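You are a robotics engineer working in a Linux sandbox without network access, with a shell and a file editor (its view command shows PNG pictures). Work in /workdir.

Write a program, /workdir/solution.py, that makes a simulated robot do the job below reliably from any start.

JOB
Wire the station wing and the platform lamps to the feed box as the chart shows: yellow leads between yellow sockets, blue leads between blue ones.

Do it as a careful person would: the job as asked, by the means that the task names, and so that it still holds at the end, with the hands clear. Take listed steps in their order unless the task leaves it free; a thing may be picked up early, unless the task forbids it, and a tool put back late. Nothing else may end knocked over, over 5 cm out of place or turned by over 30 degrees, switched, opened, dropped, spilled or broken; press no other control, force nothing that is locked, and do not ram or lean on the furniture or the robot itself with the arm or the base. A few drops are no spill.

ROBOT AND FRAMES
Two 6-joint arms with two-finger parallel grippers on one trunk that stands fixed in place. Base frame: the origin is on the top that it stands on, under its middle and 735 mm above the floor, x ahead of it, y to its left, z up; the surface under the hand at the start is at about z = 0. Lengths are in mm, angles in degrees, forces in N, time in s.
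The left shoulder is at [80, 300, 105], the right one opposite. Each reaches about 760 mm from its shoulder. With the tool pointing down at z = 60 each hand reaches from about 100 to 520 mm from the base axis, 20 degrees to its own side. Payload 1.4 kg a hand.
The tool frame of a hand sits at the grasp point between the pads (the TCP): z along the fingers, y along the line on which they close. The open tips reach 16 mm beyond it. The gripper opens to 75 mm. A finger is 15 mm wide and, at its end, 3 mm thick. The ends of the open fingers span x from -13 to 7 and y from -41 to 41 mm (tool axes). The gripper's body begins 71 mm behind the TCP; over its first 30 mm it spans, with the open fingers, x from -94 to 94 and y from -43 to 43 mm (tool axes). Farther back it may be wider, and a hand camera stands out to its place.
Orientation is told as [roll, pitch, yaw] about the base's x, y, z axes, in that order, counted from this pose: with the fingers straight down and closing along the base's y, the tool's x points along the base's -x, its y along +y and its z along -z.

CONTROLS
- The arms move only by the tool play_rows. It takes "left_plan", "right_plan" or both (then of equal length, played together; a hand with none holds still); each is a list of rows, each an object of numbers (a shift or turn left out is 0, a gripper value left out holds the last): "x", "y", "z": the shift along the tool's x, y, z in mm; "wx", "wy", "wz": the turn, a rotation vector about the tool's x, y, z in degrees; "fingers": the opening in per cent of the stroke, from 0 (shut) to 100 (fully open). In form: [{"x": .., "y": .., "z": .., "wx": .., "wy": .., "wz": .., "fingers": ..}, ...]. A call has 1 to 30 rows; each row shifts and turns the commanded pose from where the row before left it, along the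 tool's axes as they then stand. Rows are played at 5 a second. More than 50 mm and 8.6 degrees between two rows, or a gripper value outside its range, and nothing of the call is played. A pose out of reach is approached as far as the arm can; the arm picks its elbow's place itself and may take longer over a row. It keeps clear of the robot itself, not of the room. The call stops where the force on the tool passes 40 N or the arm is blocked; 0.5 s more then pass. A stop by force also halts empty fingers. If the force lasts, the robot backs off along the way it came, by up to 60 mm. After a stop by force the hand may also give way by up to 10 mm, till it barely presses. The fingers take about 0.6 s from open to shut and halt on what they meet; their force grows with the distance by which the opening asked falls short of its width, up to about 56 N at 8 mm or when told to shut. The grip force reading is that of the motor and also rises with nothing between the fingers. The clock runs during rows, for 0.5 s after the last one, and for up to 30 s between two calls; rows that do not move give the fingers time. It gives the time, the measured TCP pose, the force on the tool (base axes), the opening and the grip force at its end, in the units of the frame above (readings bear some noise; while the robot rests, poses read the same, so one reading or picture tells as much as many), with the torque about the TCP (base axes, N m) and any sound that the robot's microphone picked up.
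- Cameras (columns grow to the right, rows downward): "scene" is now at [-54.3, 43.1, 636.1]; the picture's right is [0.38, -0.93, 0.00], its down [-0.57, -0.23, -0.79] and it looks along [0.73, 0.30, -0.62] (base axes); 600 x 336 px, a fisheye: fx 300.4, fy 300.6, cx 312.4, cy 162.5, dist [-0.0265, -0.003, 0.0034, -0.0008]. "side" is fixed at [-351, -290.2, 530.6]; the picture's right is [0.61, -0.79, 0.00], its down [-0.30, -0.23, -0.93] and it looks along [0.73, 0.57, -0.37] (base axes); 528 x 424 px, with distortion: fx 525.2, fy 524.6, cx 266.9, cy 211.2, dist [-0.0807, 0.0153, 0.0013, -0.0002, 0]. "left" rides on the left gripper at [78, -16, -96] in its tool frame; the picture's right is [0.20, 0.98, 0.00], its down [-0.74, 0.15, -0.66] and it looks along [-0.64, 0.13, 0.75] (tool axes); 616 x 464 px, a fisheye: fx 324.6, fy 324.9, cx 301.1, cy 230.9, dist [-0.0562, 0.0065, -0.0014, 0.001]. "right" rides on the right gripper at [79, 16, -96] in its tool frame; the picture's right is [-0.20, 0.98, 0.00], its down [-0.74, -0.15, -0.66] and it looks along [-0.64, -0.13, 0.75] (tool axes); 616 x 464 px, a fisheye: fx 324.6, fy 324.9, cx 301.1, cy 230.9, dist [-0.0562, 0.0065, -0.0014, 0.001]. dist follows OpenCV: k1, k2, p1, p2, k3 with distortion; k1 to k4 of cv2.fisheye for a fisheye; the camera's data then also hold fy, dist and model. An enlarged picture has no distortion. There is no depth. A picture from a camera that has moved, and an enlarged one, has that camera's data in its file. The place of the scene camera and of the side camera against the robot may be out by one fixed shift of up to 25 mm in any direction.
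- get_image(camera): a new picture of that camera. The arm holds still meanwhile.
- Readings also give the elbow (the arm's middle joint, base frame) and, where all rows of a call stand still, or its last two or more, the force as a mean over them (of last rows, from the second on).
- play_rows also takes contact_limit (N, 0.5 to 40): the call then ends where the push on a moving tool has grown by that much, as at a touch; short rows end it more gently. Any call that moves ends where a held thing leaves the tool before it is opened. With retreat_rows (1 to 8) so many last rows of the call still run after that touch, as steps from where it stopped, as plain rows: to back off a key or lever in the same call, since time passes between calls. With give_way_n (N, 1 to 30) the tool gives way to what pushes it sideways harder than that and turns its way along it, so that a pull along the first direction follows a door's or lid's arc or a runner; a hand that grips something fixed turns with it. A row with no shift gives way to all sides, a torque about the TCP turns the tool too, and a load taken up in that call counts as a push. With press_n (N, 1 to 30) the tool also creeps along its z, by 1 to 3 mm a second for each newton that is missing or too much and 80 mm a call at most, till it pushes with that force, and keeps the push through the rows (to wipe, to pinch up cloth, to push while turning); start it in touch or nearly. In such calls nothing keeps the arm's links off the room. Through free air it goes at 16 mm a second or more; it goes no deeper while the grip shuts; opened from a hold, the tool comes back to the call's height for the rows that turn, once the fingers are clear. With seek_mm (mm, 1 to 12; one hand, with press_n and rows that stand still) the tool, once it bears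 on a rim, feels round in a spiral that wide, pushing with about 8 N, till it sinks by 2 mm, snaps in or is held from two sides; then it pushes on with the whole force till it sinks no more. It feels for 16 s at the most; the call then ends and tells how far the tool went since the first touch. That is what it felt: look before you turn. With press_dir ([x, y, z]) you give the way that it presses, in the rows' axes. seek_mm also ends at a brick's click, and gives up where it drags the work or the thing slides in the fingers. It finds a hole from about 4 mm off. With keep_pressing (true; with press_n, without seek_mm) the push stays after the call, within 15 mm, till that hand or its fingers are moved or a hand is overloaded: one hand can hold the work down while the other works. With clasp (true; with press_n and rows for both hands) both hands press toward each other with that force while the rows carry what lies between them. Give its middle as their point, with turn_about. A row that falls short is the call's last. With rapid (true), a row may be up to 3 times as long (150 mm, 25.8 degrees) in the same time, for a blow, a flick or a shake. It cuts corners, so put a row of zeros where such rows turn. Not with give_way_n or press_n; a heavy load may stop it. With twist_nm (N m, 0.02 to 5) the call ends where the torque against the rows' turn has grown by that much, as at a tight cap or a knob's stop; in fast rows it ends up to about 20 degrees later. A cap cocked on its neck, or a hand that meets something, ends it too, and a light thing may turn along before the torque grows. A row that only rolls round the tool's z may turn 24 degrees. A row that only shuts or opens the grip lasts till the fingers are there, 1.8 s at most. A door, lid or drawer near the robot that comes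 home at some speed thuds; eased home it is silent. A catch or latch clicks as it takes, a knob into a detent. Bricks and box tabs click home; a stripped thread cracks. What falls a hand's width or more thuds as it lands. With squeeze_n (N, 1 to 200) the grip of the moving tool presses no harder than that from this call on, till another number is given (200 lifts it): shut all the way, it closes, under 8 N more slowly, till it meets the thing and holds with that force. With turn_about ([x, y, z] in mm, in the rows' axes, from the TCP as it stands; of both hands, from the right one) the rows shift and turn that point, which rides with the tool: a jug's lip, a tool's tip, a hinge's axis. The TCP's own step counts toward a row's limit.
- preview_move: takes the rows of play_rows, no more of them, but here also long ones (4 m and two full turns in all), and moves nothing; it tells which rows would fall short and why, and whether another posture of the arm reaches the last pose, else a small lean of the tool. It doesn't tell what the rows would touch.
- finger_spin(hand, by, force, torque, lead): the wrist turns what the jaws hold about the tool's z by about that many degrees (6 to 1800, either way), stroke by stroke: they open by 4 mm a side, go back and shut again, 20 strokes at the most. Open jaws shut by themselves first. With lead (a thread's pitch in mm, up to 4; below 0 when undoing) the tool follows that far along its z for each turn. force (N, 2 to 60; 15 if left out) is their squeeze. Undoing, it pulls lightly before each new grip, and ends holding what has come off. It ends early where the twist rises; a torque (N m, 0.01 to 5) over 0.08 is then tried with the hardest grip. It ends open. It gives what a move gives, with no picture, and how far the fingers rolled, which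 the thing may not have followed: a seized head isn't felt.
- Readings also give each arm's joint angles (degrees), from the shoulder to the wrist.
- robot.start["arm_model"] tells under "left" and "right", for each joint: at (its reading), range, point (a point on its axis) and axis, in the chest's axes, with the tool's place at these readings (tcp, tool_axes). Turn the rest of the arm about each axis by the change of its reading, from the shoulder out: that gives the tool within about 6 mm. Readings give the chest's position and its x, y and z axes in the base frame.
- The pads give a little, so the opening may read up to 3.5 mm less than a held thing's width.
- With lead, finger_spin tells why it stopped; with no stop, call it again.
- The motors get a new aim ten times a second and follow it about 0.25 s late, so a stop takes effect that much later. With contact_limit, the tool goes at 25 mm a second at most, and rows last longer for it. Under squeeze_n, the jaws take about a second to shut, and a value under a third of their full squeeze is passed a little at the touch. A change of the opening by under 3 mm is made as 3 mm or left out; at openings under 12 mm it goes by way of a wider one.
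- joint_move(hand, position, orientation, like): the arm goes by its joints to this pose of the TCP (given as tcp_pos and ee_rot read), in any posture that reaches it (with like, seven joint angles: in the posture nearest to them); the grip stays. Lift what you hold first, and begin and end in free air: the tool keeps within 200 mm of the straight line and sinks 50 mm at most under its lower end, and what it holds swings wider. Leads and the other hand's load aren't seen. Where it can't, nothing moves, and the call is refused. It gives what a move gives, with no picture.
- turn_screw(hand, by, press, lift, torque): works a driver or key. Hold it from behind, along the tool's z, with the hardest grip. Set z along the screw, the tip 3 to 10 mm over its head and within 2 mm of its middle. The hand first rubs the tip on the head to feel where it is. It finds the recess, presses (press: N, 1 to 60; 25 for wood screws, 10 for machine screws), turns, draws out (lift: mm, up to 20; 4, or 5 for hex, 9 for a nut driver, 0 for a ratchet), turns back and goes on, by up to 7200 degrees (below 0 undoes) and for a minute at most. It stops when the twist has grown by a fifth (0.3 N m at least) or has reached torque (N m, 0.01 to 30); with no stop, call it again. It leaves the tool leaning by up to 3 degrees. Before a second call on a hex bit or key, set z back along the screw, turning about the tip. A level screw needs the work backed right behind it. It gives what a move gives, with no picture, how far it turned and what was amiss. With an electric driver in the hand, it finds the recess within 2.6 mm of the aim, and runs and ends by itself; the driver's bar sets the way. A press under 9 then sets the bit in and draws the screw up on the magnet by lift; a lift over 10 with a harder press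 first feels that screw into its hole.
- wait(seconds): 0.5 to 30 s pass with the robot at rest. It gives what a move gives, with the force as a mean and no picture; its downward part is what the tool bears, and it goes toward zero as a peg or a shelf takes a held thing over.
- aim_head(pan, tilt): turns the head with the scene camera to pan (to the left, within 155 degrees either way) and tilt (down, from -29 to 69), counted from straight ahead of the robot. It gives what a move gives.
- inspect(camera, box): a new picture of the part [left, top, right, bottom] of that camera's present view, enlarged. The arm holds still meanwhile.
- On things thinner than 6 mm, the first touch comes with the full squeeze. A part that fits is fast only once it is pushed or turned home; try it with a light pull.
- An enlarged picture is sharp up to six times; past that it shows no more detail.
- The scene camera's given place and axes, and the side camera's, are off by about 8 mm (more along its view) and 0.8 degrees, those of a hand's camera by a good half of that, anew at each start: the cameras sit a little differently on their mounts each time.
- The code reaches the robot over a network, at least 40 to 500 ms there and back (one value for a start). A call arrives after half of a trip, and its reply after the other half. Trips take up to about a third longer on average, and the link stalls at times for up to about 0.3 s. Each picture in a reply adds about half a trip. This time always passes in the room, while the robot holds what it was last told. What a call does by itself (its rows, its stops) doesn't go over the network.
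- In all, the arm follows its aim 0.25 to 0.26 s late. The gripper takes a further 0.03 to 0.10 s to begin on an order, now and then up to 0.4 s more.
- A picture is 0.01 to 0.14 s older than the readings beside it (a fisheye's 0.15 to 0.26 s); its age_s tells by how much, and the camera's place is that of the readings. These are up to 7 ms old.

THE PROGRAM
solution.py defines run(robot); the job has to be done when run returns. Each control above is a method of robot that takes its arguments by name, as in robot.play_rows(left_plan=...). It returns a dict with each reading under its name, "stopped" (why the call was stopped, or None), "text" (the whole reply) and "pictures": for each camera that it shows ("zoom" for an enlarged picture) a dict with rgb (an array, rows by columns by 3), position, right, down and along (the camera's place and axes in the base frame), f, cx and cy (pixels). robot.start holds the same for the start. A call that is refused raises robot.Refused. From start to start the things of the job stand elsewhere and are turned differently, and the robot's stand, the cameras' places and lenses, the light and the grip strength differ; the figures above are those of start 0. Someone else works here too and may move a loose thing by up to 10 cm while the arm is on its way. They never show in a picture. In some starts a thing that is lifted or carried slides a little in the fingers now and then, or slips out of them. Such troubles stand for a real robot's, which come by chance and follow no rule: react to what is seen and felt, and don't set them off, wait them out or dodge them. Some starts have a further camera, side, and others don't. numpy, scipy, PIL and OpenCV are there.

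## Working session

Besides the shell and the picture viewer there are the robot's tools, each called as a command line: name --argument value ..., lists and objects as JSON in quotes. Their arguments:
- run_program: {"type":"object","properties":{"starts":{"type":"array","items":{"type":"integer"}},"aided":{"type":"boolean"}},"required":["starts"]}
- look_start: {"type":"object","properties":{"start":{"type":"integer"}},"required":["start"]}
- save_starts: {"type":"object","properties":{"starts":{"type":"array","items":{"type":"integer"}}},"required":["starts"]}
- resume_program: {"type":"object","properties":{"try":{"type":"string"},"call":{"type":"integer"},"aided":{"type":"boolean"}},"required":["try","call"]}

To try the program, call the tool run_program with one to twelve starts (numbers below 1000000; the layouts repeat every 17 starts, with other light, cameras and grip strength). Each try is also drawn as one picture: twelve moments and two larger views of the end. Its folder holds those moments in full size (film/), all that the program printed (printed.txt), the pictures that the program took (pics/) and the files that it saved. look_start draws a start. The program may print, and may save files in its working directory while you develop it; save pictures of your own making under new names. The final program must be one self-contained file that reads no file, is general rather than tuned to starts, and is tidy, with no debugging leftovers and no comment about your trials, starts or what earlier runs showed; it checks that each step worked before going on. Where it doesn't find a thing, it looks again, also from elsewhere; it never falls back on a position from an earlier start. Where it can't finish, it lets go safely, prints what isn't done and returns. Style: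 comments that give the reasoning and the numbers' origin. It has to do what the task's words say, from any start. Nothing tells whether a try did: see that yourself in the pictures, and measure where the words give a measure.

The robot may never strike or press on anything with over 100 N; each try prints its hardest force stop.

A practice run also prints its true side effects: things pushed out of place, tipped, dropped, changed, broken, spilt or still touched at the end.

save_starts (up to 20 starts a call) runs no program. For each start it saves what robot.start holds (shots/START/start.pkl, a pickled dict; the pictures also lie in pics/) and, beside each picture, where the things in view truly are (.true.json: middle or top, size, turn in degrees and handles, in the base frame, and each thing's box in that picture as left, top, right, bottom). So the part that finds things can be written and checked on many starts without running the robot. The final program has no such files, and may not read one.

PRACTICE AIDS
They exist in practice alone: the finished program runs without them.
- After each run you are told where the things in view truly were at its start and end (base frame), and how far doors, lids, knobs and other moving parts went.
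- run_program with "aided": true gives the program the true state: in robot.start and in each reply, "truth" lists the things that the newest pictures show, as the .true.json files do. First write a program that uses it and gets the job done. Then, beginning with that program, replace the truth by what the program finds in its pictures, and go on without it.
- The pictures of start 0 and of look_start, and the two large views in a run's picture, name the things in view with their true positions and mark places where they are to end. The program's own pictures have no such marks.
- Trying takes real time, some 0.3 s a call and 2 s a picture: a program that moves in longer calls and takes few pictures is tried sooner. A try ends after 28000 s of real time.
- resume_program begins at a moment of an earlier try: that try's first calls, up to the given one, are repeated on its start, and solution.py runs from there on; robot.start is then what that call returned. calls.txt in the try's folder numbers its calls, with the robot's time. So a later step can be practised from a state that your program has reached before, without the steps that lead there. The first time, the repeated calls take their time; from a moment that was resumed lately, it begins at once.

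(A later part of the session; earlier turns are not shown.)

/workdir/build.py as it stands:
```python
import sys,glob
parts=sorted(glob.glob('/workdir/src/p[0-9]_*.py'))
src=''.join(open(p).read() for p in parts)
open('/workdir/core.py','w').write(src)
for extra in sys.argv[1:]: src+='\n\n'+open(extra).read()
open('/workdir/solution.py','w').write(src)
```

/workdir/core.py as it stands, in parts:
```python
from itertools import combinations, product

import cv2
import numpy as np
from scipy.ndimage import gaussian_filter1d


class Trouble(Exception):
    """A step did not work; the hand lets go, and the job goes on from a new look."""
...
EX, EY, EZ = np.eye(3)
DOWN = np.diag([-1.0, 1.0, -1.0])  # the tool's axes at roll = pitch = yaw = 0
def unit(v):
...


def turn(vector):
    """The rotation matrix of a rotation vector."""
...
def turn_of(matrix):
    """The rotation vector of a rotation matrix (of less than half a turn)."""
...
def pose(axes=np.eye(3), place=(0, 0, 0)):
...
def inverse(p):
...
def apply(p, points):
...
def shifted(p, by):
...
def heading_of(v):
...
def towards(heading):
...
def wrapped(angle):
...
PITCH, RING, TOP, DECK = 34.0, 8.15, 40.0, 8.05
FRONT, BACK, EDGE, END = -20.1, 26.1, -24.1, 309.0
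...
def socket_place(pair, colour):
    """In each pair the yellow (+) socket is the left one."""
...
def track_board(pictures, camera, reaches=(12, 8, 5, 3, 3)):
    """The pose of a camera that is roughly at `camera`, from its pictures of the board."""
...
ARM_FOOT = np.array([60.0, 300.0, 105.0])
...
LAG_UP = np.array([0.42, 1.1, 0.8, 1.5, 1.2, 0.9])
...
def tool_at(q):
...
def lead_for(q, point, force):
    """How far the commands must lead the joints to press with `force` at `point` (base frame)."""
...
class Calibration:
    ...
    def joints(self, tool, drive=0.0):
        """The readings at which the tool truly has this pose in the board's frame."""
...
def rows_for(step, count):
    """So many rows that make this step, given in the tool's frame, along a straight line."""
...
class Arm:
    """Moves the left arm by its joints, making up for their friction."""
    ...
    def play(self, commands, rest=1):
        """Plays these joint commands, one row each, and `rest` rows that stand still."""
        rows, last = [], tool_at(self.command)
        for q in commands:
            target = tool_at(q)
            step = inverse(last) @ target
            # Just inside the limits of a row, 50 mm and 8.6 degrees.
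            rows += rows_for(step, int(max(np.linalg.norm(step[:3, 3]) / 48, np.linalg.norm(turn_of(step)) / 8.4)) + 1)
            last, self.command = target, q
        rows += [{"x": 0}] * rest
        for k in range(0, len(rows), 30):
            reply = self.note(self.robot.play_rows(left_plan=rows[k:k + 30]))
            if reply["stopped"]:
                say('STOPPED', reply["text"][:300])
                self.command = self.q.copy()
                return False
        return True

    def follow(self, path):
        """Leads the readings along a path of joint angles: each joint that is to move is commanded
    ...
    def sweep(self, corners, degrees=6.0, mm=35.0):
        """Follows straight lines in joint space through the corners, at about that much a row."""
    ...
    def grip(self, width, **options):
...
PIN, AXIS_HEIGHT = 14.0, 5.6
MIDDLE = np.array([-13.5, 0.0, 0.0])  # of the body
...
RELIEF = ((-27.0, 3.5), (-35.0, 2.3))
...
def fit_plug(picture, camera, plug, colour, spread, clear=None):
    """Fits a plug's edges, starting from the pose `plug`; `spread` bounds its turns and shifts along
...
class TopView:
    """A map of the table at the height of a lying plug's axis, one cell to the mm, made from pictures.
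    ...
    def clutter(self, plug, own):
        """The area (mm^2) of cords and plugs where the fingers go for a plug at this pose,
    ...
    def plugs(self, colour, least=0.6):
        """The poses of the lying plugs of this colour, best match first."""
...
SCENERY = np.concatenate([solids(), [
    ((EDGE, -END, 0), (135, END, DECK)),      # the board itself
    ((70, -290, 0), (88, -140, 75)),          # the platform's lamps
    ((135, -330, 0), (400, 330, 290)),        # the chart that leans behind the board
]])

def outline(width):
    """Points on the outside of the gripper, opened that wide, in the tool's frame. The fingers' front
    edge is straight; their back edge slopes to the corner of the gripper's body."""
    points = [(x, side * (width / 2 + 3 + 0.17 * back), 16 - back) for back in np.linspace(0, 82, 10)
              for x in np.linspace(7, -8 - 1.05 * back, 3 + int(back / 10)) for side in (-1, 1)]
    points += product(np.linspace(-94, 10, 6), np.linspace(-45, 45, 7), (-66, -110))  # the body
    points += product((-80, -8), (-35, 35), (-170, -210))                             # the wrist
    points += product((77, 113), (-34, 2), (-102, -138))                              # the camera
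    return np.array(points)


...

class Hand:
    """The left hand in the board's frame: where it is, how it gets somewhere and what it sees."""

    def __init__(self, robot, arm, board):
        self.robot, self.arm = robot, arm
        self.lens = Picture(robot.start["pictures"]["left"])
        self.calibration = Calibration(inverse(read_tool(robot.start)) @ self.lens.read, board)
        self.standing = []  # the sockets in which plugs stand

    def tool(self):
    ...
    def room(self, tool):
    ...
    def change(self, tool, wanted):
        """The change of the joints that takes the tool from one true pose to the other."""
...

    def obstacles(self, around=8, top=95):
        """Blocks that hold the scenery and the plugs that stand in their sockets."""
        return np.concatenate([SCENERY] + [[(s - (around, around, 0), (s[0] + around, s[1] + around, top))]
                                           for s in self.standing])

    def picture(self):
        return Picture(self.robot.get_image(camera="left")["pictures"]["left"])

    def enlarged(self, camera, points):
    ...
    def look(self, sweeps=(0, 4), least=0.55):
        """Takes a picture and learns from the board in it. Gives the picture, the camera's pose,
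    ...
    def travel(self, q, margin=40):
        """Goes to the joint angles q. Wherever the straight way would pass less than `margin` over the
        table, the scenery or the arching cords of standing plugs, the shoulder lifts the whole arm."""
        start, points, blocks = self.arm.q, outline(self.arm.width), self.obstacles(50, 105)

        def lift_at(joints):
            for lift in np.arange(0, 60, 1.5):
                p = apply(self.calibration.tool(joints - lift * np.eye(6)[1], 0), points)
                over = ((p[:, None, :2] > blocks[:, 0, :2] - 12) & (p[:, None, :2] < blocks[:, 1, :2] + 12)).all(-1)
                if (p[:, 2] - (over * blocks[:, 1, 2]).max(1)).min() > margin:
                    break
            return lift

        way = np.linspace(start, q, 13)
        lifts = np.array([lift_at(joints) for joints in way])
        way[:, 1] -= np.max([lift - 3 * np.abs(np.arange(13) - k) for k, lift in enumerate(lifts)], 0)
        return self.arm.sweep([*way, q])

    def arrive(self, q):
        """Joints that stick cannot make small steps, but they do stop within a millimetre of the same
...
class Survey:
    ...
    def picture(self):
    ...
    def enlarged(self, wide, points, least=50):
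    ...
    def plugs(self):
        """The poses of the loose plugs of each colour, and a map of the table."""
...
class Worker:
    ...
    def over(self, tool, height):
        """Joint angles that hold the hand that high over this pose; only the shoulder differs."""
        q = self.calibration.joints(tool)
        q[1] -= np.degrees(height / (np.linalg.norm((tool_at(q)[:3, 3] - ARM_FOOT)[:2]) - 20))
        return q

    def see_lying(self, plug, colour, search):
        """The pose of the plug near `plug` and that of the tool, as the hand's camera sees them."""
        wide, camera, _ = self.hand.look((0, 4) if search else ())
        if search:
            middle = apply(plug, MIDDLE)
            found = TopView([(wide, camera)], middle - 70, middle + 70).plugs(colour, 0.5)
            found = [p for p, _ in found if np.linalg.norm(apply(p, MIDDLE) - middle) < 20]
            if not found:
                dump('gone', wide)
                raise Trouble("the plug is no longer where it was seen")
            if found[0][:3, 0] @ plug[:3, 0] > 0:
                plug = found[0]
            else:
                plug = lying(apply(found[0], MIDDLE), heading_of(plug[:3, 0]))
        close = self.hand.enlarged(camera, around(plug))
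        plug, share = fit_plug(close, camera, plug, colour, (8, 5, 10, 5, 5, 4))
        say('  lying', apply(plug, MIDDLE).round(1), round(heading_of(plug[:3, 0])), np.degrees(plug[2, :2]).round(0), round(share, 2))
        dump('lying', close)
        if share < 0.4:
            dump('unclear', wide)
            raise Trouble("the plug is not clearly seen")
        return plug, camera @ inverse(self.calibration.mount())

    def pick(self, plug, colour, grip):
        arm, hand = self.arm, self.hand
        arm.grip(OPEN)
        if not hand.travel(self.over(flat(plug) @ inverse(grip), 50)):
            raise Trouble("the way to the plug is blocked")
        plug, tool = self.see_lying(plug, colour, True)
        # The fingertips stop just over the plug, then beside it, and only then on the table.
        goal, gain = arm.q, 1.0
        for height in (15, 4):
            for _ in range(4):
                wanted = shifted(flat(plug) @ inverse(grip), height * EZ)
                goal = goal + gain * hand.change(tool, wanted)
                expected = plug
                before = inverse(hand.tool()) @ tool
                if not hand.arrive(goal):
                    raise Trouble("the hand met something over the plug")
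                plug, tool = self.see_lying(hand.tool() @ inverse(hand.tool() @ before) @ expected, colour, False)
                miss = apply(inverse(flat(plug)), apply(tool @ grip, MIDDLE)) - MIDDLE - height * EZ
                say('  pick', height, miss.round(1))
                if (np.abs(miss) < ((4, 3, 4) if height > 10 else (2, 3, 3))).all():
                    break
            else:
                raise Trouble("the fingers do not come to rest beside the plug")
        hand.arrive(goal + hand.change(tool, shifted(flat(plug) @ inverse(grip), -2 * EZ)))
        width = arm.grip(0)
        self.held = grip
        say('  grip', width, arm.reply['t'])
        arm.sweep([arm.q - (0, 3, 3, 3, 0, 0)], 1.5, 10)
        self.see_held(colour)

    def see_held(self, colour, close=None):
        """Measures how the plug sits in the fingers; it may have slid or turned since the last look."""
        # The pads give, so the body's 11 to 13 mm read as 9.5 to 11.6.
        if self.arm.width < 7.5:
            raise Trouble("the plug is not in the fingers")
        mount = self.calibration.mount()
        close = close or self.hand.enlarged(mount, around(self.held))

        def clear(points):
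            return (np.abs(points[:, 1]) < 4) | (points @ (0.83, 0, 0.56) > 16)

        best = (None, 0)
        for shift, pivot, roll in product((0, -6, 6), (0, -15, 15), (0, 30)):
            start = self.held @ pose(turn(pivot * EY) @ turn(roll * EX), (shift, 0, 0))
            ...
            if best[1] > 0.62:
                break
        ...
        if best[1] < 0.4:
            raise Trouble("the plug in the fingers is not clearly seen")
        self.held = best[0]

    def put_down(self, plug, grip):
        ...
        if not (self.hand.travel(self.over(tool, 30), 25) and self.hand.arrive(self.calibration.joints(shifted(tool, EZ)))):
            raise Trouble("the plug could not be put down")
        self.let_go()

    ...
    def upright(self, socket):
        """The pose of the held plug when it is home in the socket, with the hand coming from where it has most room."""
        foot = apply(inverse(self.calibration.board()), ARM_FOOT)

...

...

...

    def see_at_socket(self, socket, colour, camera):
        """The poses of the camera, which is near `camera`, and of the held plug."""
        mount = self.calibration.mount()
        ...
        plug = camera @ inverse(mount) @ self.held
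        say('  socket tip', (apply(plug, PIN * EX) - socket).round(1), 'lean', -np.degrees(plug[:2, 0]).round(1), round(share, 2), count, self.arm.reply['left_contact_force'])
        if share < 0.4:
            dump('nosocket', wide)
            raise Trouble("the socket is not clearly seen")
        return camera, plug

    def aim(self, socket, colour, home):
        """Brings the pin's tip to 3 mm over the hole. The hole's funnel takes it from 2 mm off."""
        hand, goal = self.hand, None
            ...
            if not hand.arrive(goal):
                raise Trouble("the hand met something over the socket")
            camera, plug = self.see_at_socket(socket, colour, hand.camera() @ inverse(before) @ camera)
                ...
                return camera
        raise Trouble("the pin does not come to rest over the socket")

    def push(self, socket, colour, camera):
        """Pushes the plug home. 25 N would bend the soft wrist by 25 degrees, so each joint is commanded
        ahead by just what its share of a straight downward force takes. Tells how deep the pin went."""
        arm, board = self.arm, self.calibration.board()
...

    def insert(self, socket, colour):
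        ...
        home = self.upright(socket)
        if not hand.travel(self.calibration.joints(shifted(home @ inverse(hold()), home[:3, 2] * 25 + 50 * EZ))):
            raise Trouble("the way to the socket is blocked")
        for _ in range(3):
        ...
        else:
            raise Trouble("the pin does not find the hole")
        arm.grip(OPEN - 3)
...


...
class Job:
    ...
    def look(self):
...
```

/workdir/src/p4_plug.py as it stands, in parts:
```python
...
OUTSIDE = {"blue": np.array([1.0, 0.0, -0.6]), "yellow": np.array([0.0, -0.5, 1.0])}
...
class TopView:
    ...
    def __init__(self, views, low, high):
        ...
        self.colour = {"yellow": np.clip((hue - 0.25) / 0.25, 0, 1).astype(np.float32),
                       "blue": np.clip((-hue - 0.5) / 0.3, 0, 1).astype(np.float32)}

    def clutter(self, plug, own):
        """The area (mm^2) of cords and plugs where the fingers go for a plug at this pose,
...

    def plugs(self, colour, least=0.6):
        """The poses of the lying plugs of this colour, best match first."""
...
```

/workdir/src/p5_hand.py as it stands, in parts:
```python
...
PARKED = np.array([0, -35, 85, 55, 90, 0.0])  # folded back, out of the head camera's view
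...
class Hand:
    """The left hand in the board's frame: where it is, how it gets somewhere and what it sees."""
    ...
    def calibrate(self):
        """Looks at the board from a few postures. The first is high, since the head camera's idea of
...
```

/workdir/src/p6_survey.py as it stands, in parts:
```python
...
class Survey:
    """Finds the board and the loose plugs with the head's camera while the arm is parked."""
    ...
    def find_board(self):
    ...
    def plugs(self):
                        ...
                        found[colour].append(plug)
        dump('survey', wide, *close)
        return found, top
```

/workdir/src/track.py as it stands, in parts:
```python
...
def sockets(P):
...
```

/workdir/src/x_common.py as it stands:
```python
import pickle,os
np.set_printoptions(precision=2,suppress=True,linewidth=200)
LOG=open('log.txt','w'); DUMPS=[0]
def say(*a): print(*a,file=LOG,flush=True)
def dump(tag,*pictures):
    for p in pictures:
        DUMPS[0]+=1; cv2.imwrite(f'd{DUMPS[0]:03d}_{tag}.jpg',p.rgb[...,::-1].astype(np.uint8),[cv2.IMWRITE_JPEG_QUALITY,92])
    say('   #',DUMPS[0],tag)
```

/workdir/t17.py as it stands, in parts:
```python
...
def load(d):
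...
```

View /workdir/v/a.png

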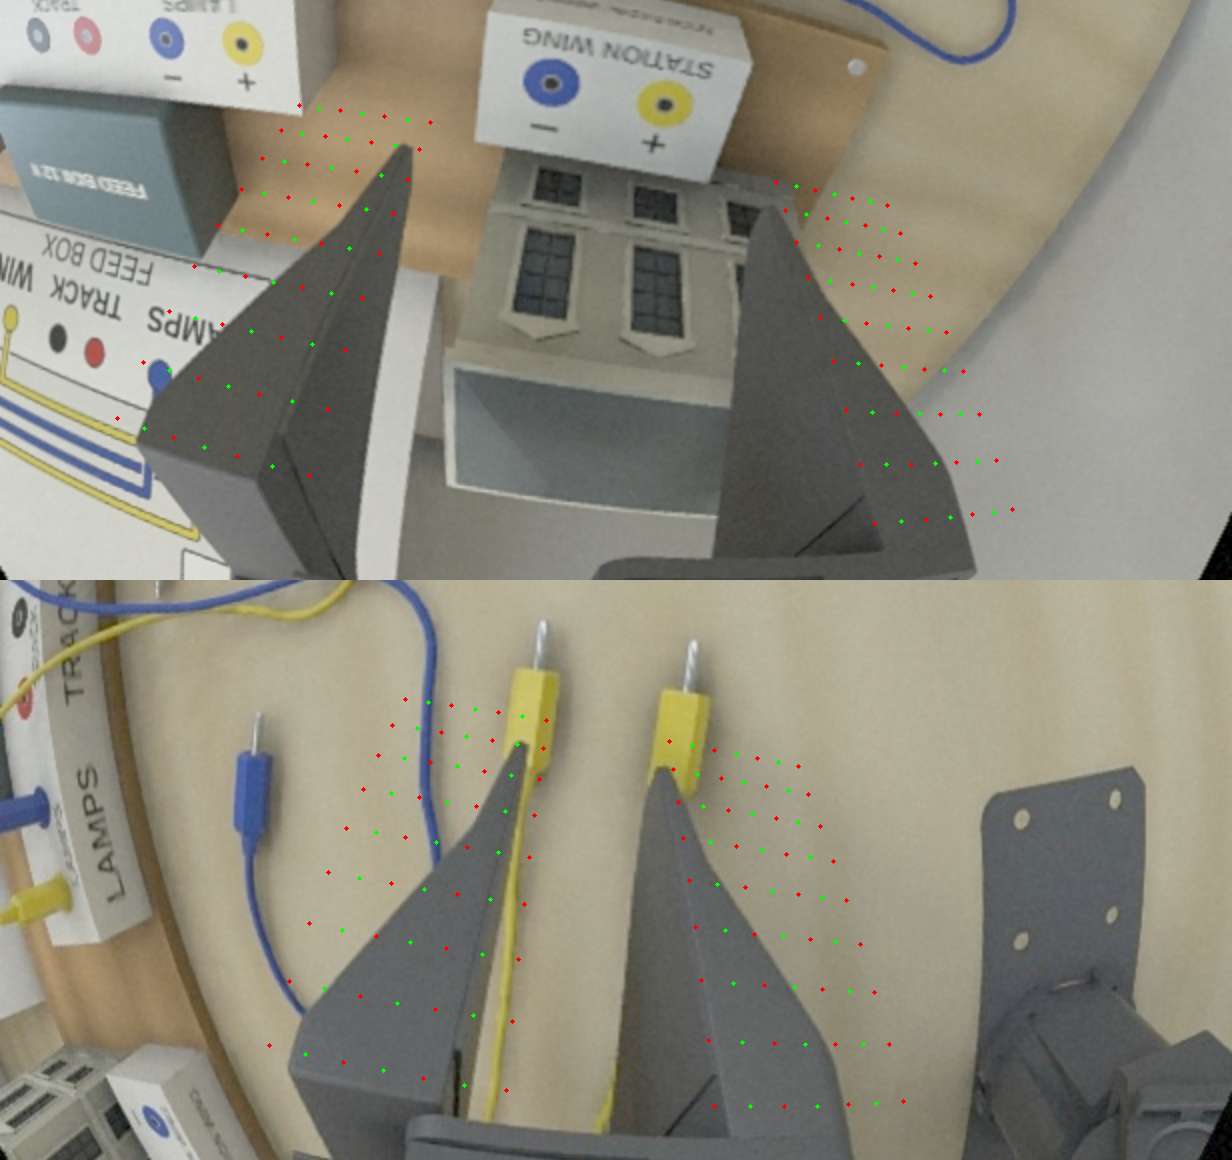

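```bash
cd /workdir && cp -r src src_ctx2 && python3 - <<'E'
import re
s=open('src/p1_geometry.py').read()
s=s.replace("from itertools import combinations, product\n","from functools import lru_cache\nfrom itertools import permutations, product\n").replace("from scipy.ndimage import gaussian_filter1d\n","from scipy.ndimage import gaussian_filter1d\nfrom scipy.spatial import ConvexHull\n")
open('src/p1_geometry.py','w').write(s)

s=open('src/p3_arm.py').read()
s=s.replace("""say('STOPPED', reply["text"][:300])""","""say('STOPPED', reply["stopped"], reply["t"], (self.command - self.q).round(1), reply["left_contact_force"])""")
open('src/p3_arm.py','w').write(s)

s=open('src/p5_hand.py').read()
a=s.index("def outline(width):"); b=s.index("class Hand:")
s=s[:a]+'''@lru_cache
def gripper(width):
    """The gripper, opened that wide, as convex parts in the tool's frame. A finger is slim for 30 mm and
    then flares; its front edge is straight, and its back edge slopes to the corner of the body."""
    sections = ((16, -8, 3), (-14, -39, 8), (-66, -94, 25))  # z, the back edge's x, the thickness
    fingers = [[(x, side * (width / 2 + out), z) for z, back, thick in pair for x in (7, back) for out in (0, thick)]
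               for pair in (sections[:2], sections[1:]) for side in (-1, 1)]
    blocks = (product((-94, 10), (-45, 45), (-66, -110)),     # the body
              product((-80, -8), (-35, 35), (-110, -210)),    # the wrist
              product((77, 113), (-34, 2), (-102, -138)))     # the camera
    return [ConvexHull(list(corners)) for corners in (*fingers, *blocks)]


def outside(points, width):
    """About how far points, given in the tool's frame, lie outside the gripper."""
    return np.min([(points @ part.equations[:, :3].T + part.equations[:, 3]).max(-1) for part in gripper(round(width))], 0)


def clearance(tool, width, points):
    near = apply(inverse(tool), points)
    return outside(near[(np.abs(near) < (130, 70, 220)).all(1)], width).min(initial=20)


def tops_of(blocks):
    """Points all over the blocks' tops, which are what a hand from above would meet."""
    return np.array([(x, y, z1) for (x0, y0, _), (x1, y1, z1) in blocks
                     for x in np.linspace(x0, x1, int((x1 - x0) / 8) + 2) for y in np.linspace(y0, y1, int((y1 - y0) / 4) + 2)])


def skin_of(plugs):
    """Points on the surface of these plugs."""
    ring = [(x, r * np.cos(a), r * np.sin(a)) for x, r in ((PIN, 2), (7, 2), *product(range(-24, 1, 4), [6.2]), *RELIEF)
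            for a in np.radians(np.arange(0, 360, 60))]
    return np.array([apply(plug, ring) for plug in plugs]).reshape(-1, 3)


def standing(socket, heading=0.0):
    """The pose of a plug that is home in this socket; its z looks along `heading`."""
    return pose(turn(heading * EZ) @ turn(90 * EY) @ turn(180 * EX), socket)


'''+s[b:]
a=s.index("    def obstacles(self"); b=s.index("    def picture(self")
s=s[:a]+'''    def obstacles(self, loose=()):
        """Points on the board, on the plugs that stand in it and on these loose ones."""
        return np.concatenate([self.scenery, skin_of([*map(standing, self.taken), *loose])])

    def past_fingers(self, points):
        """Which of these points the fingers do not hide from the hand's camera."""
        points = apply(inverse(self.tool()), points)[:, None]
        sights = points + (self.calibration.mount()[:3, 3] - points) * np.linspace(0.01, 0.6, 24)[:, None]
        return outside(sights, self.arm.width).min(1) > 0.5

'''+s[b:]
s=s.replace("        self.standing = []  # the sockets in which plugs stand\n","        self.scenery = tops_of(SCENERY[:-1])\n        self.taken = []  # the sockets in which plugs stand\n")
s=s.replace("""        start, points, blocks = self.arm.q, outline(self.arm.width), self.obstacles(50, 105)
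""","""        start = self.arm.q
        points = np.concatenate([((part.points[:, None] + part.points) / 2)[np.triu_indices(8)]
                                 for part in gripper(round(self.arm.width))])
        blocks = np.concatenate([SCENERY] + [[(socket - 50, socket + (50, 50, 65))] for socket in self.taken])
""")
open('src/p5_hand.py','w').write(s)
E
cat > src/p7_work.py <<'E'


# ---------------------------------------------------------------- picking up and putting down
# A plug lies flat but goes in upright, so the hand must turn by 90 degrees with it. It takes the
# plug leaning back as far as its body allows, and then stands 56 degrees from upright at the socket.

TILT = 34.0
OPEN = 26.0  # 6 mm of play beside a plug, and clear of its neighbour 40 or 34 mm away
CAGE = 16.0  # lets a plug go, but keeps its cord from turning it away


def hold(tilt=TILT, reverse=False, shy=0.0):
    """A lying plug's pose in the tool's frame when the open fingertips touch the table on both sides of it.
    Its pin points to the camera's side unless `reverse`. At full tilt the fingers end 4 mm short of
    its shoulder: the pads then hold 17 mm of the body, which keeps it from pivoting under the push.
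    To get past a neighbour, the hand can shy away from one side by some mm, and lean as many degrees."""
    axes = turn(-tilt * EY) @ turn((180 - shy) * EX)
    lowest = max(-axes[:, 2] @ corner for corner in product((7, -8), (-OPEN / 2, OPEN / 2), [16]))
    middle = axes @ (5 * tilt / TILT, shy, AXIS_HEIGHT - lowest)
    axes = axes @ turn(180 * reverse * EZ)
    return pose(axes, middle - axes @ MIDDLE)


def lying(middle, heading):
    axes = turn(heading * EZ)
    return pose(axes, middle - axes @ MIDDLE)


def flat(plug):
    return lying(apply(plug, MIDDLE), heading_of(plug[:3, 0]))


def around(plug):
    return apply(plug, [(PIN, 0, 0), (-40, 0, 0), (-13, 15, 0), (-13, -15, 0)])


class Picker:
    """Gets a lying plug into the fingers at full tilt."""

    def __init__(self, hand):
        self.hand, self.arm, self.calibration = hand, hand.arm, hand.calibration
        self.held = None  # the pose of the plug in the fingers, in the tool's frame

    def leeway(self, plug, grip, obstacles, room=3.0):
        """How far the hand keeps off the obstacles with this grip; below 0 also where it cannot reach."""
        tool = flat(plug) @ inverse(grip)
        if self.hand.room(tool) < room or self.hand.room(shifted(tool, 16 * EZ)) < 1.5:
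            return -99
        return clearance(tool, OPEN, obstacles)

    def best_grip(self, plug, obstacles, top):
        """The cost and the arguments for `hold` of the easiest grip on this plug."""
        options = []
        for tilt, reverse in product((TILT, 25, 15, 5, -5, -15, -25), (False, True)):
            for shy in (0, 3, -3, 5, -5, 7, -7):
                leeway = self.leeway(plug, hold(tilt, reverse, shy), obstacles)
                if leeway == -99 and not shy:
                    break
                detour = 60 if reverse else 0 if tilt == TILT else 25
                options.append((detour + abs(tilt - 15) / 5 + 3 * abs(shy) + 8 * max(3 - leeway, 0) ** 1.5
                                + top.clutter(flat(plug) @ inverse(hold(tilt, reverse, shy)), plug), (tilt, reverse, shy)))
        return min(options, default=(np.inf, None))

    def free_place(self, plug, grip, obstacles, top, anchor):
        """The nearest pose to which the plug can be carried with this grip, and where it can be taken at
        full tilt. `anchor` is where its cord is fast, if anywhere."""
        tilt, reverse, _ = grip
        heading, options = heading_of(plug[:3, 0]), []
        for x, y, by in product(range(-290, -60, 20), range(-300, 301, 20), range(-180, 180, 10)):
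            place = np.array([x, y, AXIS_HEIGHT])
            if anchor is None or np.linalg.norm(place - anchor) < 350:
                # The cord bends least if the plug swings about a point a finger's length behind it.
                swing = apply(plug, MIDDLE - 60 * EX) + 60 * towards(heading + by)
                options.append((np.linalg.norm(place - swing) + abs(by), place, by))
        best = (np.inf, None)
        for cost, place, by in sorted(options, key=lambda option: option[0]):
            if cost > best[0]:
                break
            target = lying(place, heading + by)
            needs = [(0, hold(tilt, reverse)), (0, hold())]
            # After a reversed grip the hand has to let go, and the cord then turns the plug 30 degrees back.
            needs += [(-35 * np.sign(by), hold(15))] if reverse else [(-10, hold()), (10, hold())]
            if all(self.leeway(lying(place, heading + by + more), need, obstacles, 5) > 5 for more, need in needs):
                best = min(best, (cost + top.clutter(target @ inverse(hold()), plug, 10), target), key=lambda b: b[0])
        if best[1] is None:
            raise Trouble("there is no free place to turn the plug at")
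        return best[1]

    def over(self, tool, height):
        """Joint angles that hold the hand that high over this pose; only the shoulder differs."""
        q = self.calibration.joints(tool)
        q[1] -= np.degrees(height / (np.linalg.norm((tool_at(q)[:3, 3] - ARM_FOOT)[:2]) - 20))
        return q

    def see_lying(self, guesses, colour):
        """The pose of the plug that lies near one of these poses, as the hand's camera sees it."""
        camera = self.hand.camera()
        close = self.hand.enlarged(camera, np.concatenate([around(guess) for guess in guesses]))
        best = (None, 0)
        for aside, by in ((0, 0), (4, 0), (-4, 0), (0, 12), (0, -12)):
            for guess in guesses:
                start = lying(apply(guess, MIDDLE + aside * EY), heading_of(guess[:3, 0]) + by)
                best = max(best, fit_plug(close, camera, start, colour, (8, 5, 10, 5, 5, 4), self.hand.past_fingers),
                           key=lambda fit: fit[1])
            if best[1] > 0.6:
                break
        plug, share = best
        say('  lying', share and apply(plug, MIDDLE).round(1), share and round(heading_of(plug[:3, 0])), share and np.degrees(plug[2, :2]).round(0), round(share, 2))
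        dump('lying', close)
        if share < 0.4:
            raise Trouble("the plug is not clearly seen")
        return plug

    def find(self, plug, colour):
        """Looks for the plug from above; the head's camera may have had it some mm wrong, or it was moved."""
        wide, camera, _ = self.hand.look()
        middle, heading = apply(plug, MIDDLE), heading_of(plug[:3, 0])
        found = [apply(p, MIDDLE) for p, _ in TopView([(wide, self.hand.camera())], middle - 70, middle + 70).plugs(colour, 0.5)]
        found = [place for place in found if np.linalg.norm(place - middle) < 18]
        dump('find', wide)
        return self.see_lying([lying(place, heading) for place in [middle] + found[:1]], colour)

    def settle(self, plug, colour, grip, height, within, goal=None):
        """Brings the open fingers to that height over their place, looking and correcting. With a `goal`
        from the step before, each try has its run-up; without, the fingers stay down beside the plug."""
        hand = self.hand
        for attempt in range(5):
            step = hand.change(hand.tool(), shifted(flat(plug) @ inverse(grip), height * EZ))
            if goal is not None:
                goal = goal + (1 if attempt < 2 else 0.7) * step
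            if not (self.arm.follow([self.arm.q + step] * 2) if goal is None else hand.arrive(goal)):
                raise Trouble("the hand met something over the plug")
            plug = self.see_lying([plug], colour)
            miss = apply(inverse(flat(plug)) @ hand.tool() @ grip, MIDDLE) - MIDDLE - height * EZ
            say('  settle', height, miss.round(1))
            if (np.abs(miss) < np.array(within) + 0.3 * attempt).all():
                return plug, goal
        raise Trouble("the fingers do not come to rest beside the plug")

    def shut(self, grip, colour):
        self.arm.grip(0)
        self.held = grip
        say('  grip', self.arm.width, self.arm.reply['t'])
        self.arm.sweep([self.arm.q - (0, 3, 3, 3, 0, 0)], 1.5, 10)
        self.see_held(colour)

    def pick(self, plug, colour, grip):
        arm, hand, shy = self.arm, self.hand, grip[2]
        arm.grip(60)
        if not hand.travel(self.over(flat(plug) @ inverse(hold(*grip)), 50)):
            raise Trouble("the way to the plug is blocked")
        plug = self.find(plug, colour)
        arm.grip(OPEN)
        # The fingertips stop just over the plug, then beside it, and only then on the table.
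        plug, goal = self.settle(plug, colour, hold(*grip), 15, (4, 2.5 - abs(shy) / 5, 4), arm.q)
        plug, goal = self.settle(plug, colour, hold(*grip), 4, (2, 3 - abs(shy) / 5, 3), goal)
        hand.arrive(goal + hand.change(hand.tool(), shifted(flat(plug) @ inverse(hold(*grip)), -2 * EZ)))
        self.shut(hold(*grip[:2]), colour)

    def see_held(self, colour, close=None):
        """Measures how the plug sits in the fingers; it may have slid or turned since the last look."""
        # The pads give, so the body's 11 to 13 mm read as 9.5 to 12.
        if self.arm.width < 7.5:
            self.held = None
            raise Trouble("the plug is not in the fingers")
        mount = self.calibration.mount()
        close = close or self.hand.enlarged(mount, around(self.held))

        def clear(points):
            return (np.abs(points[:, 1]) < 4) | (points @ (0.83, 0, 0.56) > 16)

        best = (None, 0)
        for shift, pivot, roll in product((0, -6, 6), (0, -15, 15), (0, 30)):
            start = self.held @ pose(turn(pivot * EY) @ turn(roll * EX), (shift, 0, 0))
            best = max(best, fit_plug(close, mount, start, colour, (10, 8, 2, 4, 2, 3), clear), key=lambda fit: fit[1])
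            if best[1] > 0.62:
                break
        d = inverse(hold()) @ best[0]; say('  held', turn_of(d).round(0), (apply(d, MIDDLE) - MIDDLE).round(1), round(best[1], 2), self.arm.width)
        dump('held', close)
        if best[1] < 0.4:
            raise Trouble("the plug in the fingers is not clearly seen")
        self.held = best[0]

    def sits_well(self):
        """Whether the held plug's shoulder stands clear of the fingertips, with enough of its body between them."""
        off = inverse(hold()) @ self.held
        along, _, up = apply(off, MIDDLE) - MIDDLE
        return -3 < along < 6 and -4.5 < up < 4 and abs(off[2, 0]) < 0.2 and self.arm.width < 13.2

    def put_down(self, target, grip):
        """Brings the held plug down onto the table at this pose."""
        tool = target @ inverse(grip)
        if not (self.hand.travel(self.over(tool, 30), 20) and self.hand.arrive(self.calibration.joints(shifted(tool, 1.5 * EZ)))):
            raise Trouble("the plug could not be put down")

    def let_go(self):
        self.arm.grip(OPEN)
        self.held = None
        self.arm.sweep([self.arm.q - (0, 4, 3, 2, 0, 0)], 1.5, 10)

    def regrip(self, target, colour, tilt):
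        """Lays the plug down and leans the hand back round it, with the fingers just loose."""
        self.put_down(target, hold(tilt))
        self.arm.grip(CAGE)
        self.held = None
        self.arm.follow([self.calibration.joints(shifted(target @ inverse(hold(t)), 2.5 * EZ))
                         for t in np.linspace(tilt, TILT, int(abs(TILT - tilt) / 3) + 2)[1:]])
        plug = self.see_lying([target], colour)
        plug, _ = self.settle(plug, colour, hold(), 1, (2, 5, 3))
        self.arm.follow([self.arm.q + (0, 0.4, 0, 0, 0, 0)] * 2)
        self.shut(hold(), colour)

    def take(self, plug, colour, grip, obstacles, top, anchor):
        """Tells whether the plug is now held as it must be; if not, it has been turned for the next try."""
        tilt, reverse, _ = grip
        self.pick(plug, colour, grip)
        if reverse:
            target = self.free_place(plug, grip, obstacles, top, anchor)
            say('  TURN to', apply(target, MIDDLE).round(0), round(heading_of(target[:3, 0])))
            self.put_down(target, hold(tilt, True))
            self.let_go()
            return False
        for _ in range(3):
            if tilt == TILT and self.sits_well():
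                return True
            target = self.free_place(plug, (tilt, False, 0), obstacles, top, anchor)
            say('  REGRIP at', apply(target, MIDDLE).round(0), round(heading_of(target[:3, 0])))
            self.regrip(target, colour, tilt)
            tilt = TILT
        raise Trouble("the plug does not sit well in the fingers")


# ---------------------------------------------------------------- plugging in

class Plugger:
    """Puts the held plug into a socket."""

    def __init__(self, picker):
        self.picker, self.hand, self.arm, self.calibration = picker, picker.hand, picker.arm, picker.calibration

    def upright(self, socket):
        """The pose of the held plug when it is home in the socket, with the hand coming from where it has most room."""
        foot = apply(inverse(self.calibration.board()), ARM_FOOT)
        neighbours = skin_of(standing(other) for other in self.hand.taken if (other != socket).any())

        def merit(heading):
            tool = standing(socket, heading) @ inverse(hold())
            return (min(self.hand.room(tool), 12) * 10 + min(clearance(tool, OPEN, neighbours), 8) * 10
                    - abs(heading) * 0.6 - abs(heading - heading_of(socket - foot)) * 0.5)

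        return standing(socket, max(range(-45, 46, 5), key=merit))

    def see_at_socket(self, socket, colour, camera):
        """The poses of the camera, which is near `camera`, and of the held plug."""
        mount = self.calibration.mount()
        points = np.r_[around(camera @ inverse(mount) @ self.picker.held), [socket + (0, 12, -4), socket - (0, 12, 4)]]
        close, wide = self.hand.enlarged(camera, points), self.hand.picture()
        self.picker.see_held(colour, close)
        best = (None, None, 0, 0)
        for drop in (0, 4, -4, 8):
            best = max(best, track_board([wide], shifted(camera, -drop * EZ)), key=lambda fit: fit[3])
            if best[2] > 0.7:
                break
        camera, _, share, count = track_board([close, wide], best[0], (5, 3, 3))
        plug = camera @ inverse(mount) @ self.picker.held
        say('  socket tip', (apply(plug, PIN * EX) - socket).round(1), 'lean', -np.degrees(plug[:2, 0]).round(1), round(share, 2), count, self.arm.reply['left_contact_force'])
        if share < 0.4:
            dump('nosocket', wide)
            raise Trouble("the socket is not clearly seen")
        return camera, plug

    def aim(self, socket, colour, home):
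        """Brings the pin's tip to 3 mm over the hole. The hole's funnel takes it from 2 mm off."""
        hand, goal = self.hand, None
        wide, camera, _ = hand.look()
        dump('aim', wide)
        self.picker.see_held(colour)
        for attempt in range(8):
            if not self.picker.sits_well():
                raise Trouble("the plug has slid in the fingers")
            tool = camera @ inverse(self.calibration.mount())
            # The plug's roll about its own axis is of no account.
            axis = self.picker.held[:3, 0]
            up = unit(np.cross(axis, -EY))
            held = pose(np.c_[axis, np.cross(up, axis), up], self.picker.held[:3, 3])
            step = hand.change(tool, shifted(home, (PIN + (9 if attempt == 0 else 3.5)) * EZ) @ inverse(held))
            goal = self.arm.q + step if goal is None else goal + (1 if attempt < 2 else 0.6) * step
            before = hand.camera()
            if not hand.arrive(goal):
                raise Trouble("the hand met something over the socket")
            camera, plug = self.see_at_socket(socket, colour, hand.camera() @ inverse(before) @ camera)
            miss = apply(plug, PIN * EX) - socket
            if attempt and np.linalg.norm(miss[:2]) < 0.9 + 0.1 * attempt and miss[2] < 6:
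                return camera
        raise Trouble("the pin does not come to rest over the socket")

    def push(self, socket, colour, camera):
        """Pushes the plug home. 25 N would bend the soft wrist by 25 degrees, so each joint is commanded
        ahead by just what its share of a straight downward force takes. Tells how deep the pin went."""
        arm, board = self.arm, self.calibration.board()
        newton = lead_for(arm.q, apply(board, socket), -board[:3, 2])
        # The shoulder makes the way down; the other joints stay where their friction holds them.
        base, force, depth = arm.q + (0, LAG_UP[1] + 1.2, 0.3, 0.5, 0, 0), 0, 0
        try:
            for level in (3, 7, 14, 20, 25, 29, 33):
                stopped = not arm.play([base + newton * f for f in np.linspace(force, level, 5)[1:]])
                force = level
                camera, plug = self.see_at_socket(socket, colour, camera)
                depth = TOP - apply(plug, PIN * EX)[2]
                # The pin slides in freely for 4 mm; if it has not, it stands on the rim.
                if stopped or depth > PIN - 0.8 or (level >= 7 and depth < 2) or np.linalg.norm(plug[:2, 0]) > 0.12:
                    break
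            say('  PUSHED', force, round(depth, 1))
            return depth
        finally:
            # The joints are wound up like springs: they must be eased before the fingers open.
            arm.play(np.linspace(arm.command, arm.q, int(force / 3) + 2)[1:])

    def insert(self, socket, colour):
        hand, arm = self.hand, self.arm
        home = self.upright(socket)
        say('  SOCKET', socket, round(heading_of(home[:3, 2])))
        if not hand.travel(self.calibration.joints(shifted(home @ inverse(hold()), home[:3, 2] * -25 + 50 * EZ))):
            raise Trouble("the way to the socket is blocked")
        for _ in range(3):
            depth = self.push(socket, colour, self.aim(socket, colour, home))
            if depth > 6:
                break
            arm.sweep([arm.q + hand.change(hand.tool(), shifted(hand.tool(), 20 * EZ))], 1, 5)
        else:
            raise Trouble("the pin does not find the hole")
        arm.grip(OPEN - 3)
        self.picker.held = None
        tool = hand.tool()
        arm.sweep([arm.q + hand.change(tool, shifted(tool, -k * tool[:3, 2])) for k in (15, 30, 45)], 2, 8)
        hand.taken.append(socket)
        say('  INSERTED depth', round(depth, 1), arm.reply['t'])
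E
python3 - <<'E'
from core import *
a=pose(turn(90*EY)@turn(180*EX)); print(a[:3,:3].round(1))
E
```

```text
[[ 0.  0. -1.]
 [ 0. -1. -0.]
 [-1.  0. -0.]]
```

```bash
cd /workdir && python3 - <<'E'
s=open('src/p7_work.py').read()
s=s.replace("home[:3, 2] * -25","home[:3, 2] * 25").replace("round(heading_of(home[:3, 2]))","round(heading_of(-home[:3, 2]))")
open('src/p7_work.py','w').write(s)
s=open('src/p5_hand.py').read()
s=s.replace('its z looks along `heading`."""','for a hand that points along `heading`."""').replace("in this socket; for","in this socket, for")
open('src/p5_hand.py','w').write(s)
s=open('src/p4_plug.py').read()
a=s.index("    def clutter("); b=s.index("    def plugs(")
s=s[:a]+'''        on_table = (x < EDGE) | (np.abs(y) > END)
        self.coloured = points[(sum(self.colour.values()) > 0.5) & on_table] - 2 * EZ

    def clutter(self, tool, own, margin=3):
        """The area (mm^2) of cords and plugs that fingers at this pose would come down on or sweep up,
        not counting the plug that lies at `own` and the start of its cord."""
        points = self.coloured[np.abs(self.coloured - tool[:3, 3]).max(1) < 60]
        local = apply(inverse(own), points)
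        points = apply(inverse(tool), points[(np.abs(local[:, 1]) > 8.5) | (local[:, 0] > 3) | (local[:, 0] < -55)])
        points[:, 1] = np.maximum(np.abs(points[:, 1]) - OPEN / 2, 0)
        return (outside(points, 0) < margin).sum()

'''+s[b:]
s=s.replace("np.float32)}\n\n        on_table","np.float32)}\n        on_table")
open('src/p4_plug.py','w').write(s)
E
cat > src/p8_job.py <<'E'


# ---------------------------------------------------------------- the job

CHART = (("STATION WING", "WING"), ("PLATFORM", "LAMPS"))


def gap(a, b):
    """How unlike two poses of a plug are, in mm; a degree counts as half of one."""
    return (np.linalg.norm(apply(a, MIDDLE) - apply(b, MIDDLE))
            + abs(wrapped(heading_of(a[:3, 0]) - heading_of(b[:3, 0]))) / 2)


class Lead:
    def __init__(self, colour, plugs, boxes):
        self.colour, self.boxes = colour, boxes
        self.plugs = plugs  # where its loose plugs were seen last
        self.seen = list(plugs)  # those that the last look found
        self.sockets = [socket_place(box, colour) for box in boxes]  # those still to be filled
        self.anchor, self.handled, self.tries = None, False, 0

    def unlikeness(self, plugs):
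        """How unlikely it is that its plugs now lie there (None: are not seen). A lead that the hand has
        left alone lies as before, or was shifted as a whole; the square root lets one plug go far."""
        cost = sum(15 if new is None else np.sqrt(gap(new, old)) * (0.5 if self.handled else 1)
                   for new, old in zip(plugs, self.plugs))
        if len(plugs) == 2 and plugs[0] is not None and plugs[1] is not None:
            cost = min(cost, 7 + 2 * np.sqrt(gap(plugs[0] @ inverse(self.plugs[0]) @ self.plugs[1], plugs[1])))
        return cost


def pair_up(colour, plugs):
    """The two leads of a colour. A lead is laid out doubled, with its plugs side by side.
    The one whose cord lies farther left goes to the station, which is on the left."""
    def apart(a, b):
        return min(gap(a @ pose(place=(0, side, 0)), b) for side in (-40, 40))

    order = min(permutations(plugs, 4), key=lambda p: apart(*p[:2]) + apart(*p[2:]))
    pairs = sorted((order[:2], order[2:]), key=lambda pair: -apply(pair[0], (-150, 0, 0))[1])
    return [Lead(colour, list(pair), boxes) for pair, boxes in zip(pairs, CHART)]


class Job:
    def __init__(self, robot):
        self.robot, self.arm, self.survey = robot, Arm(robot), Survey(robot)
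        self.hand = self.picker = self.plugger = self.top = None
        self.leads = []

    def park_right_hand(self):
        """The right hand has no part in the job; it goes up and back, clear of the cords."""
        start = self.robot.start
        roll, pitch, yaw = start["right_ee_rot"]
        tool = pose(turn(yaw * EZ) @ turn(pitch * EY) @ turn(roll * EX) @ DOWN, start["right_tcp_pos"])
        step = inverse(tool) @ pose(turn(-30 * EY) @ DOWN, (310, -300, 300))
        count = int(max(np.linalg.norm(step[:3, 3]) / 30, np.linalg.norm(turn_of(step)) / 6)) + 1
        self.robot.play_rows(right_plan=rows_for(step, count))

    def prepare(self):
        self.park_right_hand()
        q = self.arm.q
        self.arm.sweep([np.r_[q[0], PARKED[1:]], PARKED])
        if not self.survey.find_board():
            raise Trouble("the board was not found")
        say('board', self.survey.board[:3, 3], heading_of(self.survey.board[:3, 0]))
        self.hand = Hand(self.robot, self.arm, self.survey.board)
        self.picker = Picker(self.hand)
        self.plugger = Plugger(self.picker)
        if not self.hand.calibrate():
            raise Trouble("the hand's camera did not find the board")

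    def look(self):
        """Finds the loose plugs anew and tells each to its lead."""
        self.hand.travel(PARKED)
        found, self.top = self.survey.plugs()
        for colour, plugs in found.items():
            leads = [lead for lead in self.leads if lead.colour == colour]
            if not leads:
                self.leads += pair_up(colour, plugs) if len(plugs) >= 4 else []
                continue
            first, count = len(leads[0].plugs), sum(len(lead.plugs) for lead in leads)
            order = min(permutations(plugs[:6] + [None] * count, count),
                        key=lambda p: leads[0].unlikeness(p[:first]) + leads[1].unlikeness(p[first:]))
            for lead, now in zip(leads, (order[:first], order[first:])):
                lead.plugs = [old if new is None else new for new, old in zip(now, lead.plugs)]
                lead.seen = [new for new in now if new is not None]
                lead.handled &= len(lead.seen) < len(now)

    def choose(self):
        """The next plug to take. A lead that is begun is finished first; otherwise those near the board
        come first, since the cords that hang from it will cover them."""
        options = []
        for lead in self.leads:
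            for plug in lead.seen if lead.tries < 10 else []:
                obstacles = self.hand.obstacles(p for other in self.leads for p in other.seen if p is not plug)
                cost, grip = self.picker.best_grip(plug, obstacles, self.top)
                say('    option', lead.colour, apply(plug, MIDDLE).round(0), round(heading_of(plug[:3, 0])), round(cost), grip)
                cost += 25 * lead.tries - 150 * (lead.anchor is not None) - 0.6 * max(p[0, 3] for p in lead.seen)
                if grip is not None:
                    options.append((cost, lead, plug, grip, obstacles))
        return min(options, key=lambda option: option[0])[1:] if options else None

    def lay_down(self, lead, plug, obstacles):
        """Ends a step that went wrong: whatever is in the fingers goes back onto the table."""
        picker = self.picker
        try:
            if picker.held is not None:
                picker.put_down(picker.free_place(plug, (TILT, False, 0), obstacles, self.top, lead.anchor), hold())
        except Trouble:
            pass
        picker.let_go()

    def work(self):
        self.look()
        while choice := self.choose():
            lead, plug, grip, obstacles = choice
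            say('PLUG', lead.colour, lead.boxes[0], apply(plug, MIDDLE).round(0), round(heading_of(plug[:3, 0])), grip, self.arm.reply['t'])
            lead.tries += 1
            lead.handled = True
            try:
                if self.picker.take(plug, lead.colour, grip, obstacles, self.top, lead.anchor):
                    self.plugger.insert(lead.sockets[0], lead.colour)
                    lead.anchor, lead.tries = lead.sockets.pop(0), 0
                    lead.plugs = [p for p in lead.plugs if p is not plug]
            except Trouble as trouble:
                say('TROUBLE', trouble)
                self.lay_down(lead, plug, obstacles)
            self.look()
        print([len(lead.sockets) for lead in self.leads])


def run(robot):
    job = Job(robot)
    try:
        job.prepare()
        job.work()
    except Trouble as trouble:
        print("Not done:", trouble)
E
python3 - <<'E'
s=open('/workdir/src/p6_survey.py').read()
s=s.replace("        dump('survey', wide, *close)\n","        dump('survey', self.enlarged(wide, [(-250, -330, 0), (-250, 330, 0), (60, -330, 100), (60, 330, 100)]))\n")
open('/workdir/src/p6_survey.py','w').write(s)
E
python3 build.py src/x_common.py && cat > t19.py <<'E'
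import pickle,time,sys; import core; from core import *
from t17 import load
core.say=lambda *a:print(*a); core.dump=lambda *a:None
np.set_printoptions(precision=1,suppress=True,linewidth=200)
g=hold(0,False,7); t=inverse(g); print('tool in plug',t[:3,3],-t[:3,2],apply(t,[(0,13,16),(0,-13,16)]))
class R: pass
for s in (1,4,5,9,13,15):
    D=pickle.load(open(f'runs/014_start{s}/out.pkl','rb')); cam=D['camera']
    r=R(); r.start=pickle.load(open(f'shots/{s}/start.pkl','rb'))
    job=Job(r); job.hand=Hand(r,job.arm,D['board']); job.picker=Picker(job.hand)
    job.top=top=TopView([(load(d),cam) for d in D['tiles']+[D['wide']]],(-450,-520),(60,520))
    t0=time.time()
    for c in OUTSIDE: job.leads+=pair_up(c,[p for p,_ in top.plugs(c) if p[0,3]<EDGE][:4])
    print('start',s); lead,plug,grip,ob=job.choose(); t1=time.time()
    print(lead.colour,plug[:3,3],grip)
    tg=job.picker.free_place(plug,grip,ob,top,None); print(apply(tg,MIDDLE),heading_of(tg[:3,0]),round(t1-t0,1),round(time.time()-t1,1))
E
python3 t19.py
```

```text
tool in plug [-13.5  -7.   11.9] [-0.  -0.1  1. ] [[-13.5 -18.   -5.6]
 [-13.5   7.9  -2.4]]
start 1
    option blue [-71.  50.   6.] -110 27 (5, False, 0)
    option blue [-37.  34.   6.] -100 68 (-25, False, 7)
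    option blue [-154.  -70.    6.] 110 4 (34.0, False, 0)
    option blue [-191.  -85.    6.] 110 4 (34.0, False, 0)
    option yellow [-143.  128.    6.] -90 27 (5, False, 0)
    option yellow [-182.  126.    6.] -90 27 (5, False, 0)
    option yellow [-78. -93.   6.] 120 25 (15, False, 0)
    option yellow [-44. -74.   6.] 120 55 (-25, False, -7)
blue [-75.6  37.3   5.6] (5, False, 0)
[-90.    0.    5.6] -59.999999999999986 2.6 0.7
start 4
    option blue [-59.  39.   6.] -130 62 (-25, False, -5)
    option blue [-72.  59.   6.] -120 42 (5, False, 5)
    option blue [-176.  -36.    6.] 90 4 (34.0, False, 0)
    option blue [-215.  -32.    6.] 90 4 (34.0, False, 0)
    option yellow [-147.  120.    6.] -100 25 (15, False, 0)
    option yellow [-187.  124.    6.] -100 4 (34.0, False, 0)
    option yellow [-78. -74.   6.] 110 25 (15, False, 0)
    option yellow [-40. -62.   6.] 110 62 (-25, False, -7)
yellow [-82.6 -61.3   5.6] (15, False, 0)
[-130.   -60.     5.6] 110.0 2.7 0.2
start 5
    option blue [-96.  92.   6.] -100 27 (5, False, 0)
    option blue [-57.  87.   6.] -100 29 (-5, False, 0)
    option blue [-93. -11.   6.] 100 14 (34.0, False, -3)
    option blue [-134.  -11.    6.] 100 13 (34.0, False, 0)
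    option yellow [-228.    9.    6.] -90 25 (15, False, 0)
    option yellow [-188.   11.    6.] -90 25 (15, False, 0)
    option yellow [-89. -96.   6.] 90 26 (15, False, 0)
    option yellow [ -49. -101.    6.] 90 27 (5, False, 0)
yellow [-89.  -82.5   5.6] (15, False, 0)
[-170.  -100.     5.6] 100.0 2.6 0.5
start 9
    option blue [-39. 104.   6.] -100 54 (-25, False, 7)
    option blue [-79. 107.   6.] -100 29 (-5, False, 0)
    option blue [-228.  -50.    6.] 90 4 (34.0, False, 0)
    option blue [-188.  -52.    6.] 90 4 (34.0, False, 0)
    option yellow [-185.   35.    6.] -110 25 (15, False, 0)
    option yellow [-222.   50.    6.] -110 25 (15, False, 0)
    option yellow [ -75. -108.    6.] 80 4 (34.0, False, 0)
    option yellow [ -35. -113.    6.] 80 94 (25, False, -7)
yellow [-72.7 -94.7   5.6] (34.0, False, 0)
[-110.  -120.     5.6] 80.0 2.4 0.2
start 13
    option blue [-106.  120.    6.] -50 25 (15, False, 0)
    option blue [-75. 145.   6.] -50 27 (5, False, 0)
    option blue [-59.  46.   6.] 120 31 (-15, False, 0)
    option blue [-95.  29.   6.] 120 25 (15, False, 0)
    option yellow [-216.   90.    6.] -70 25 (15, False, 0)
    option yellow [-180.  105.    6.] -70 25 (15, False, 0)
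    option yellow [ -39. -101.    6.] 120 105 (-25, False, -7)
    option yellow [ -75. -122.    6.] 120 52 (-25, False, 3)
blue [-101.8   40.7    5.6] (15, False, 0)
[-150.    20.     5.6] 119.99999999999999 2.9 0.2
start 15
    option blue [-55. 116.   6.] -110 29 (-5, False, 0)
    option blue [-93. 129.   6.] -110 29 (-5, False, 0)
    option blue [-78. -44.   6.] 80 14 (34.0, False, -3)
    option blue [-39. -48.   6.] 90 163 (-5, False, -5)
    option yellow [-199.   92.    6.] -100 25 (15, False, 0)
    option yellow [-159.   88.    6.] -100 27 (5, False, 0)
    option yellow [-149.    9.    6.] 110 4 (34.0, False, 0)
    option yellow [-111.   22.    6.] 110 25 (15, False, 0)
blue [-75.7 -30.7   5.6] (34.0, False, -3)
[-170.   -60.     5.6] 90.0 2.6 0.5
```

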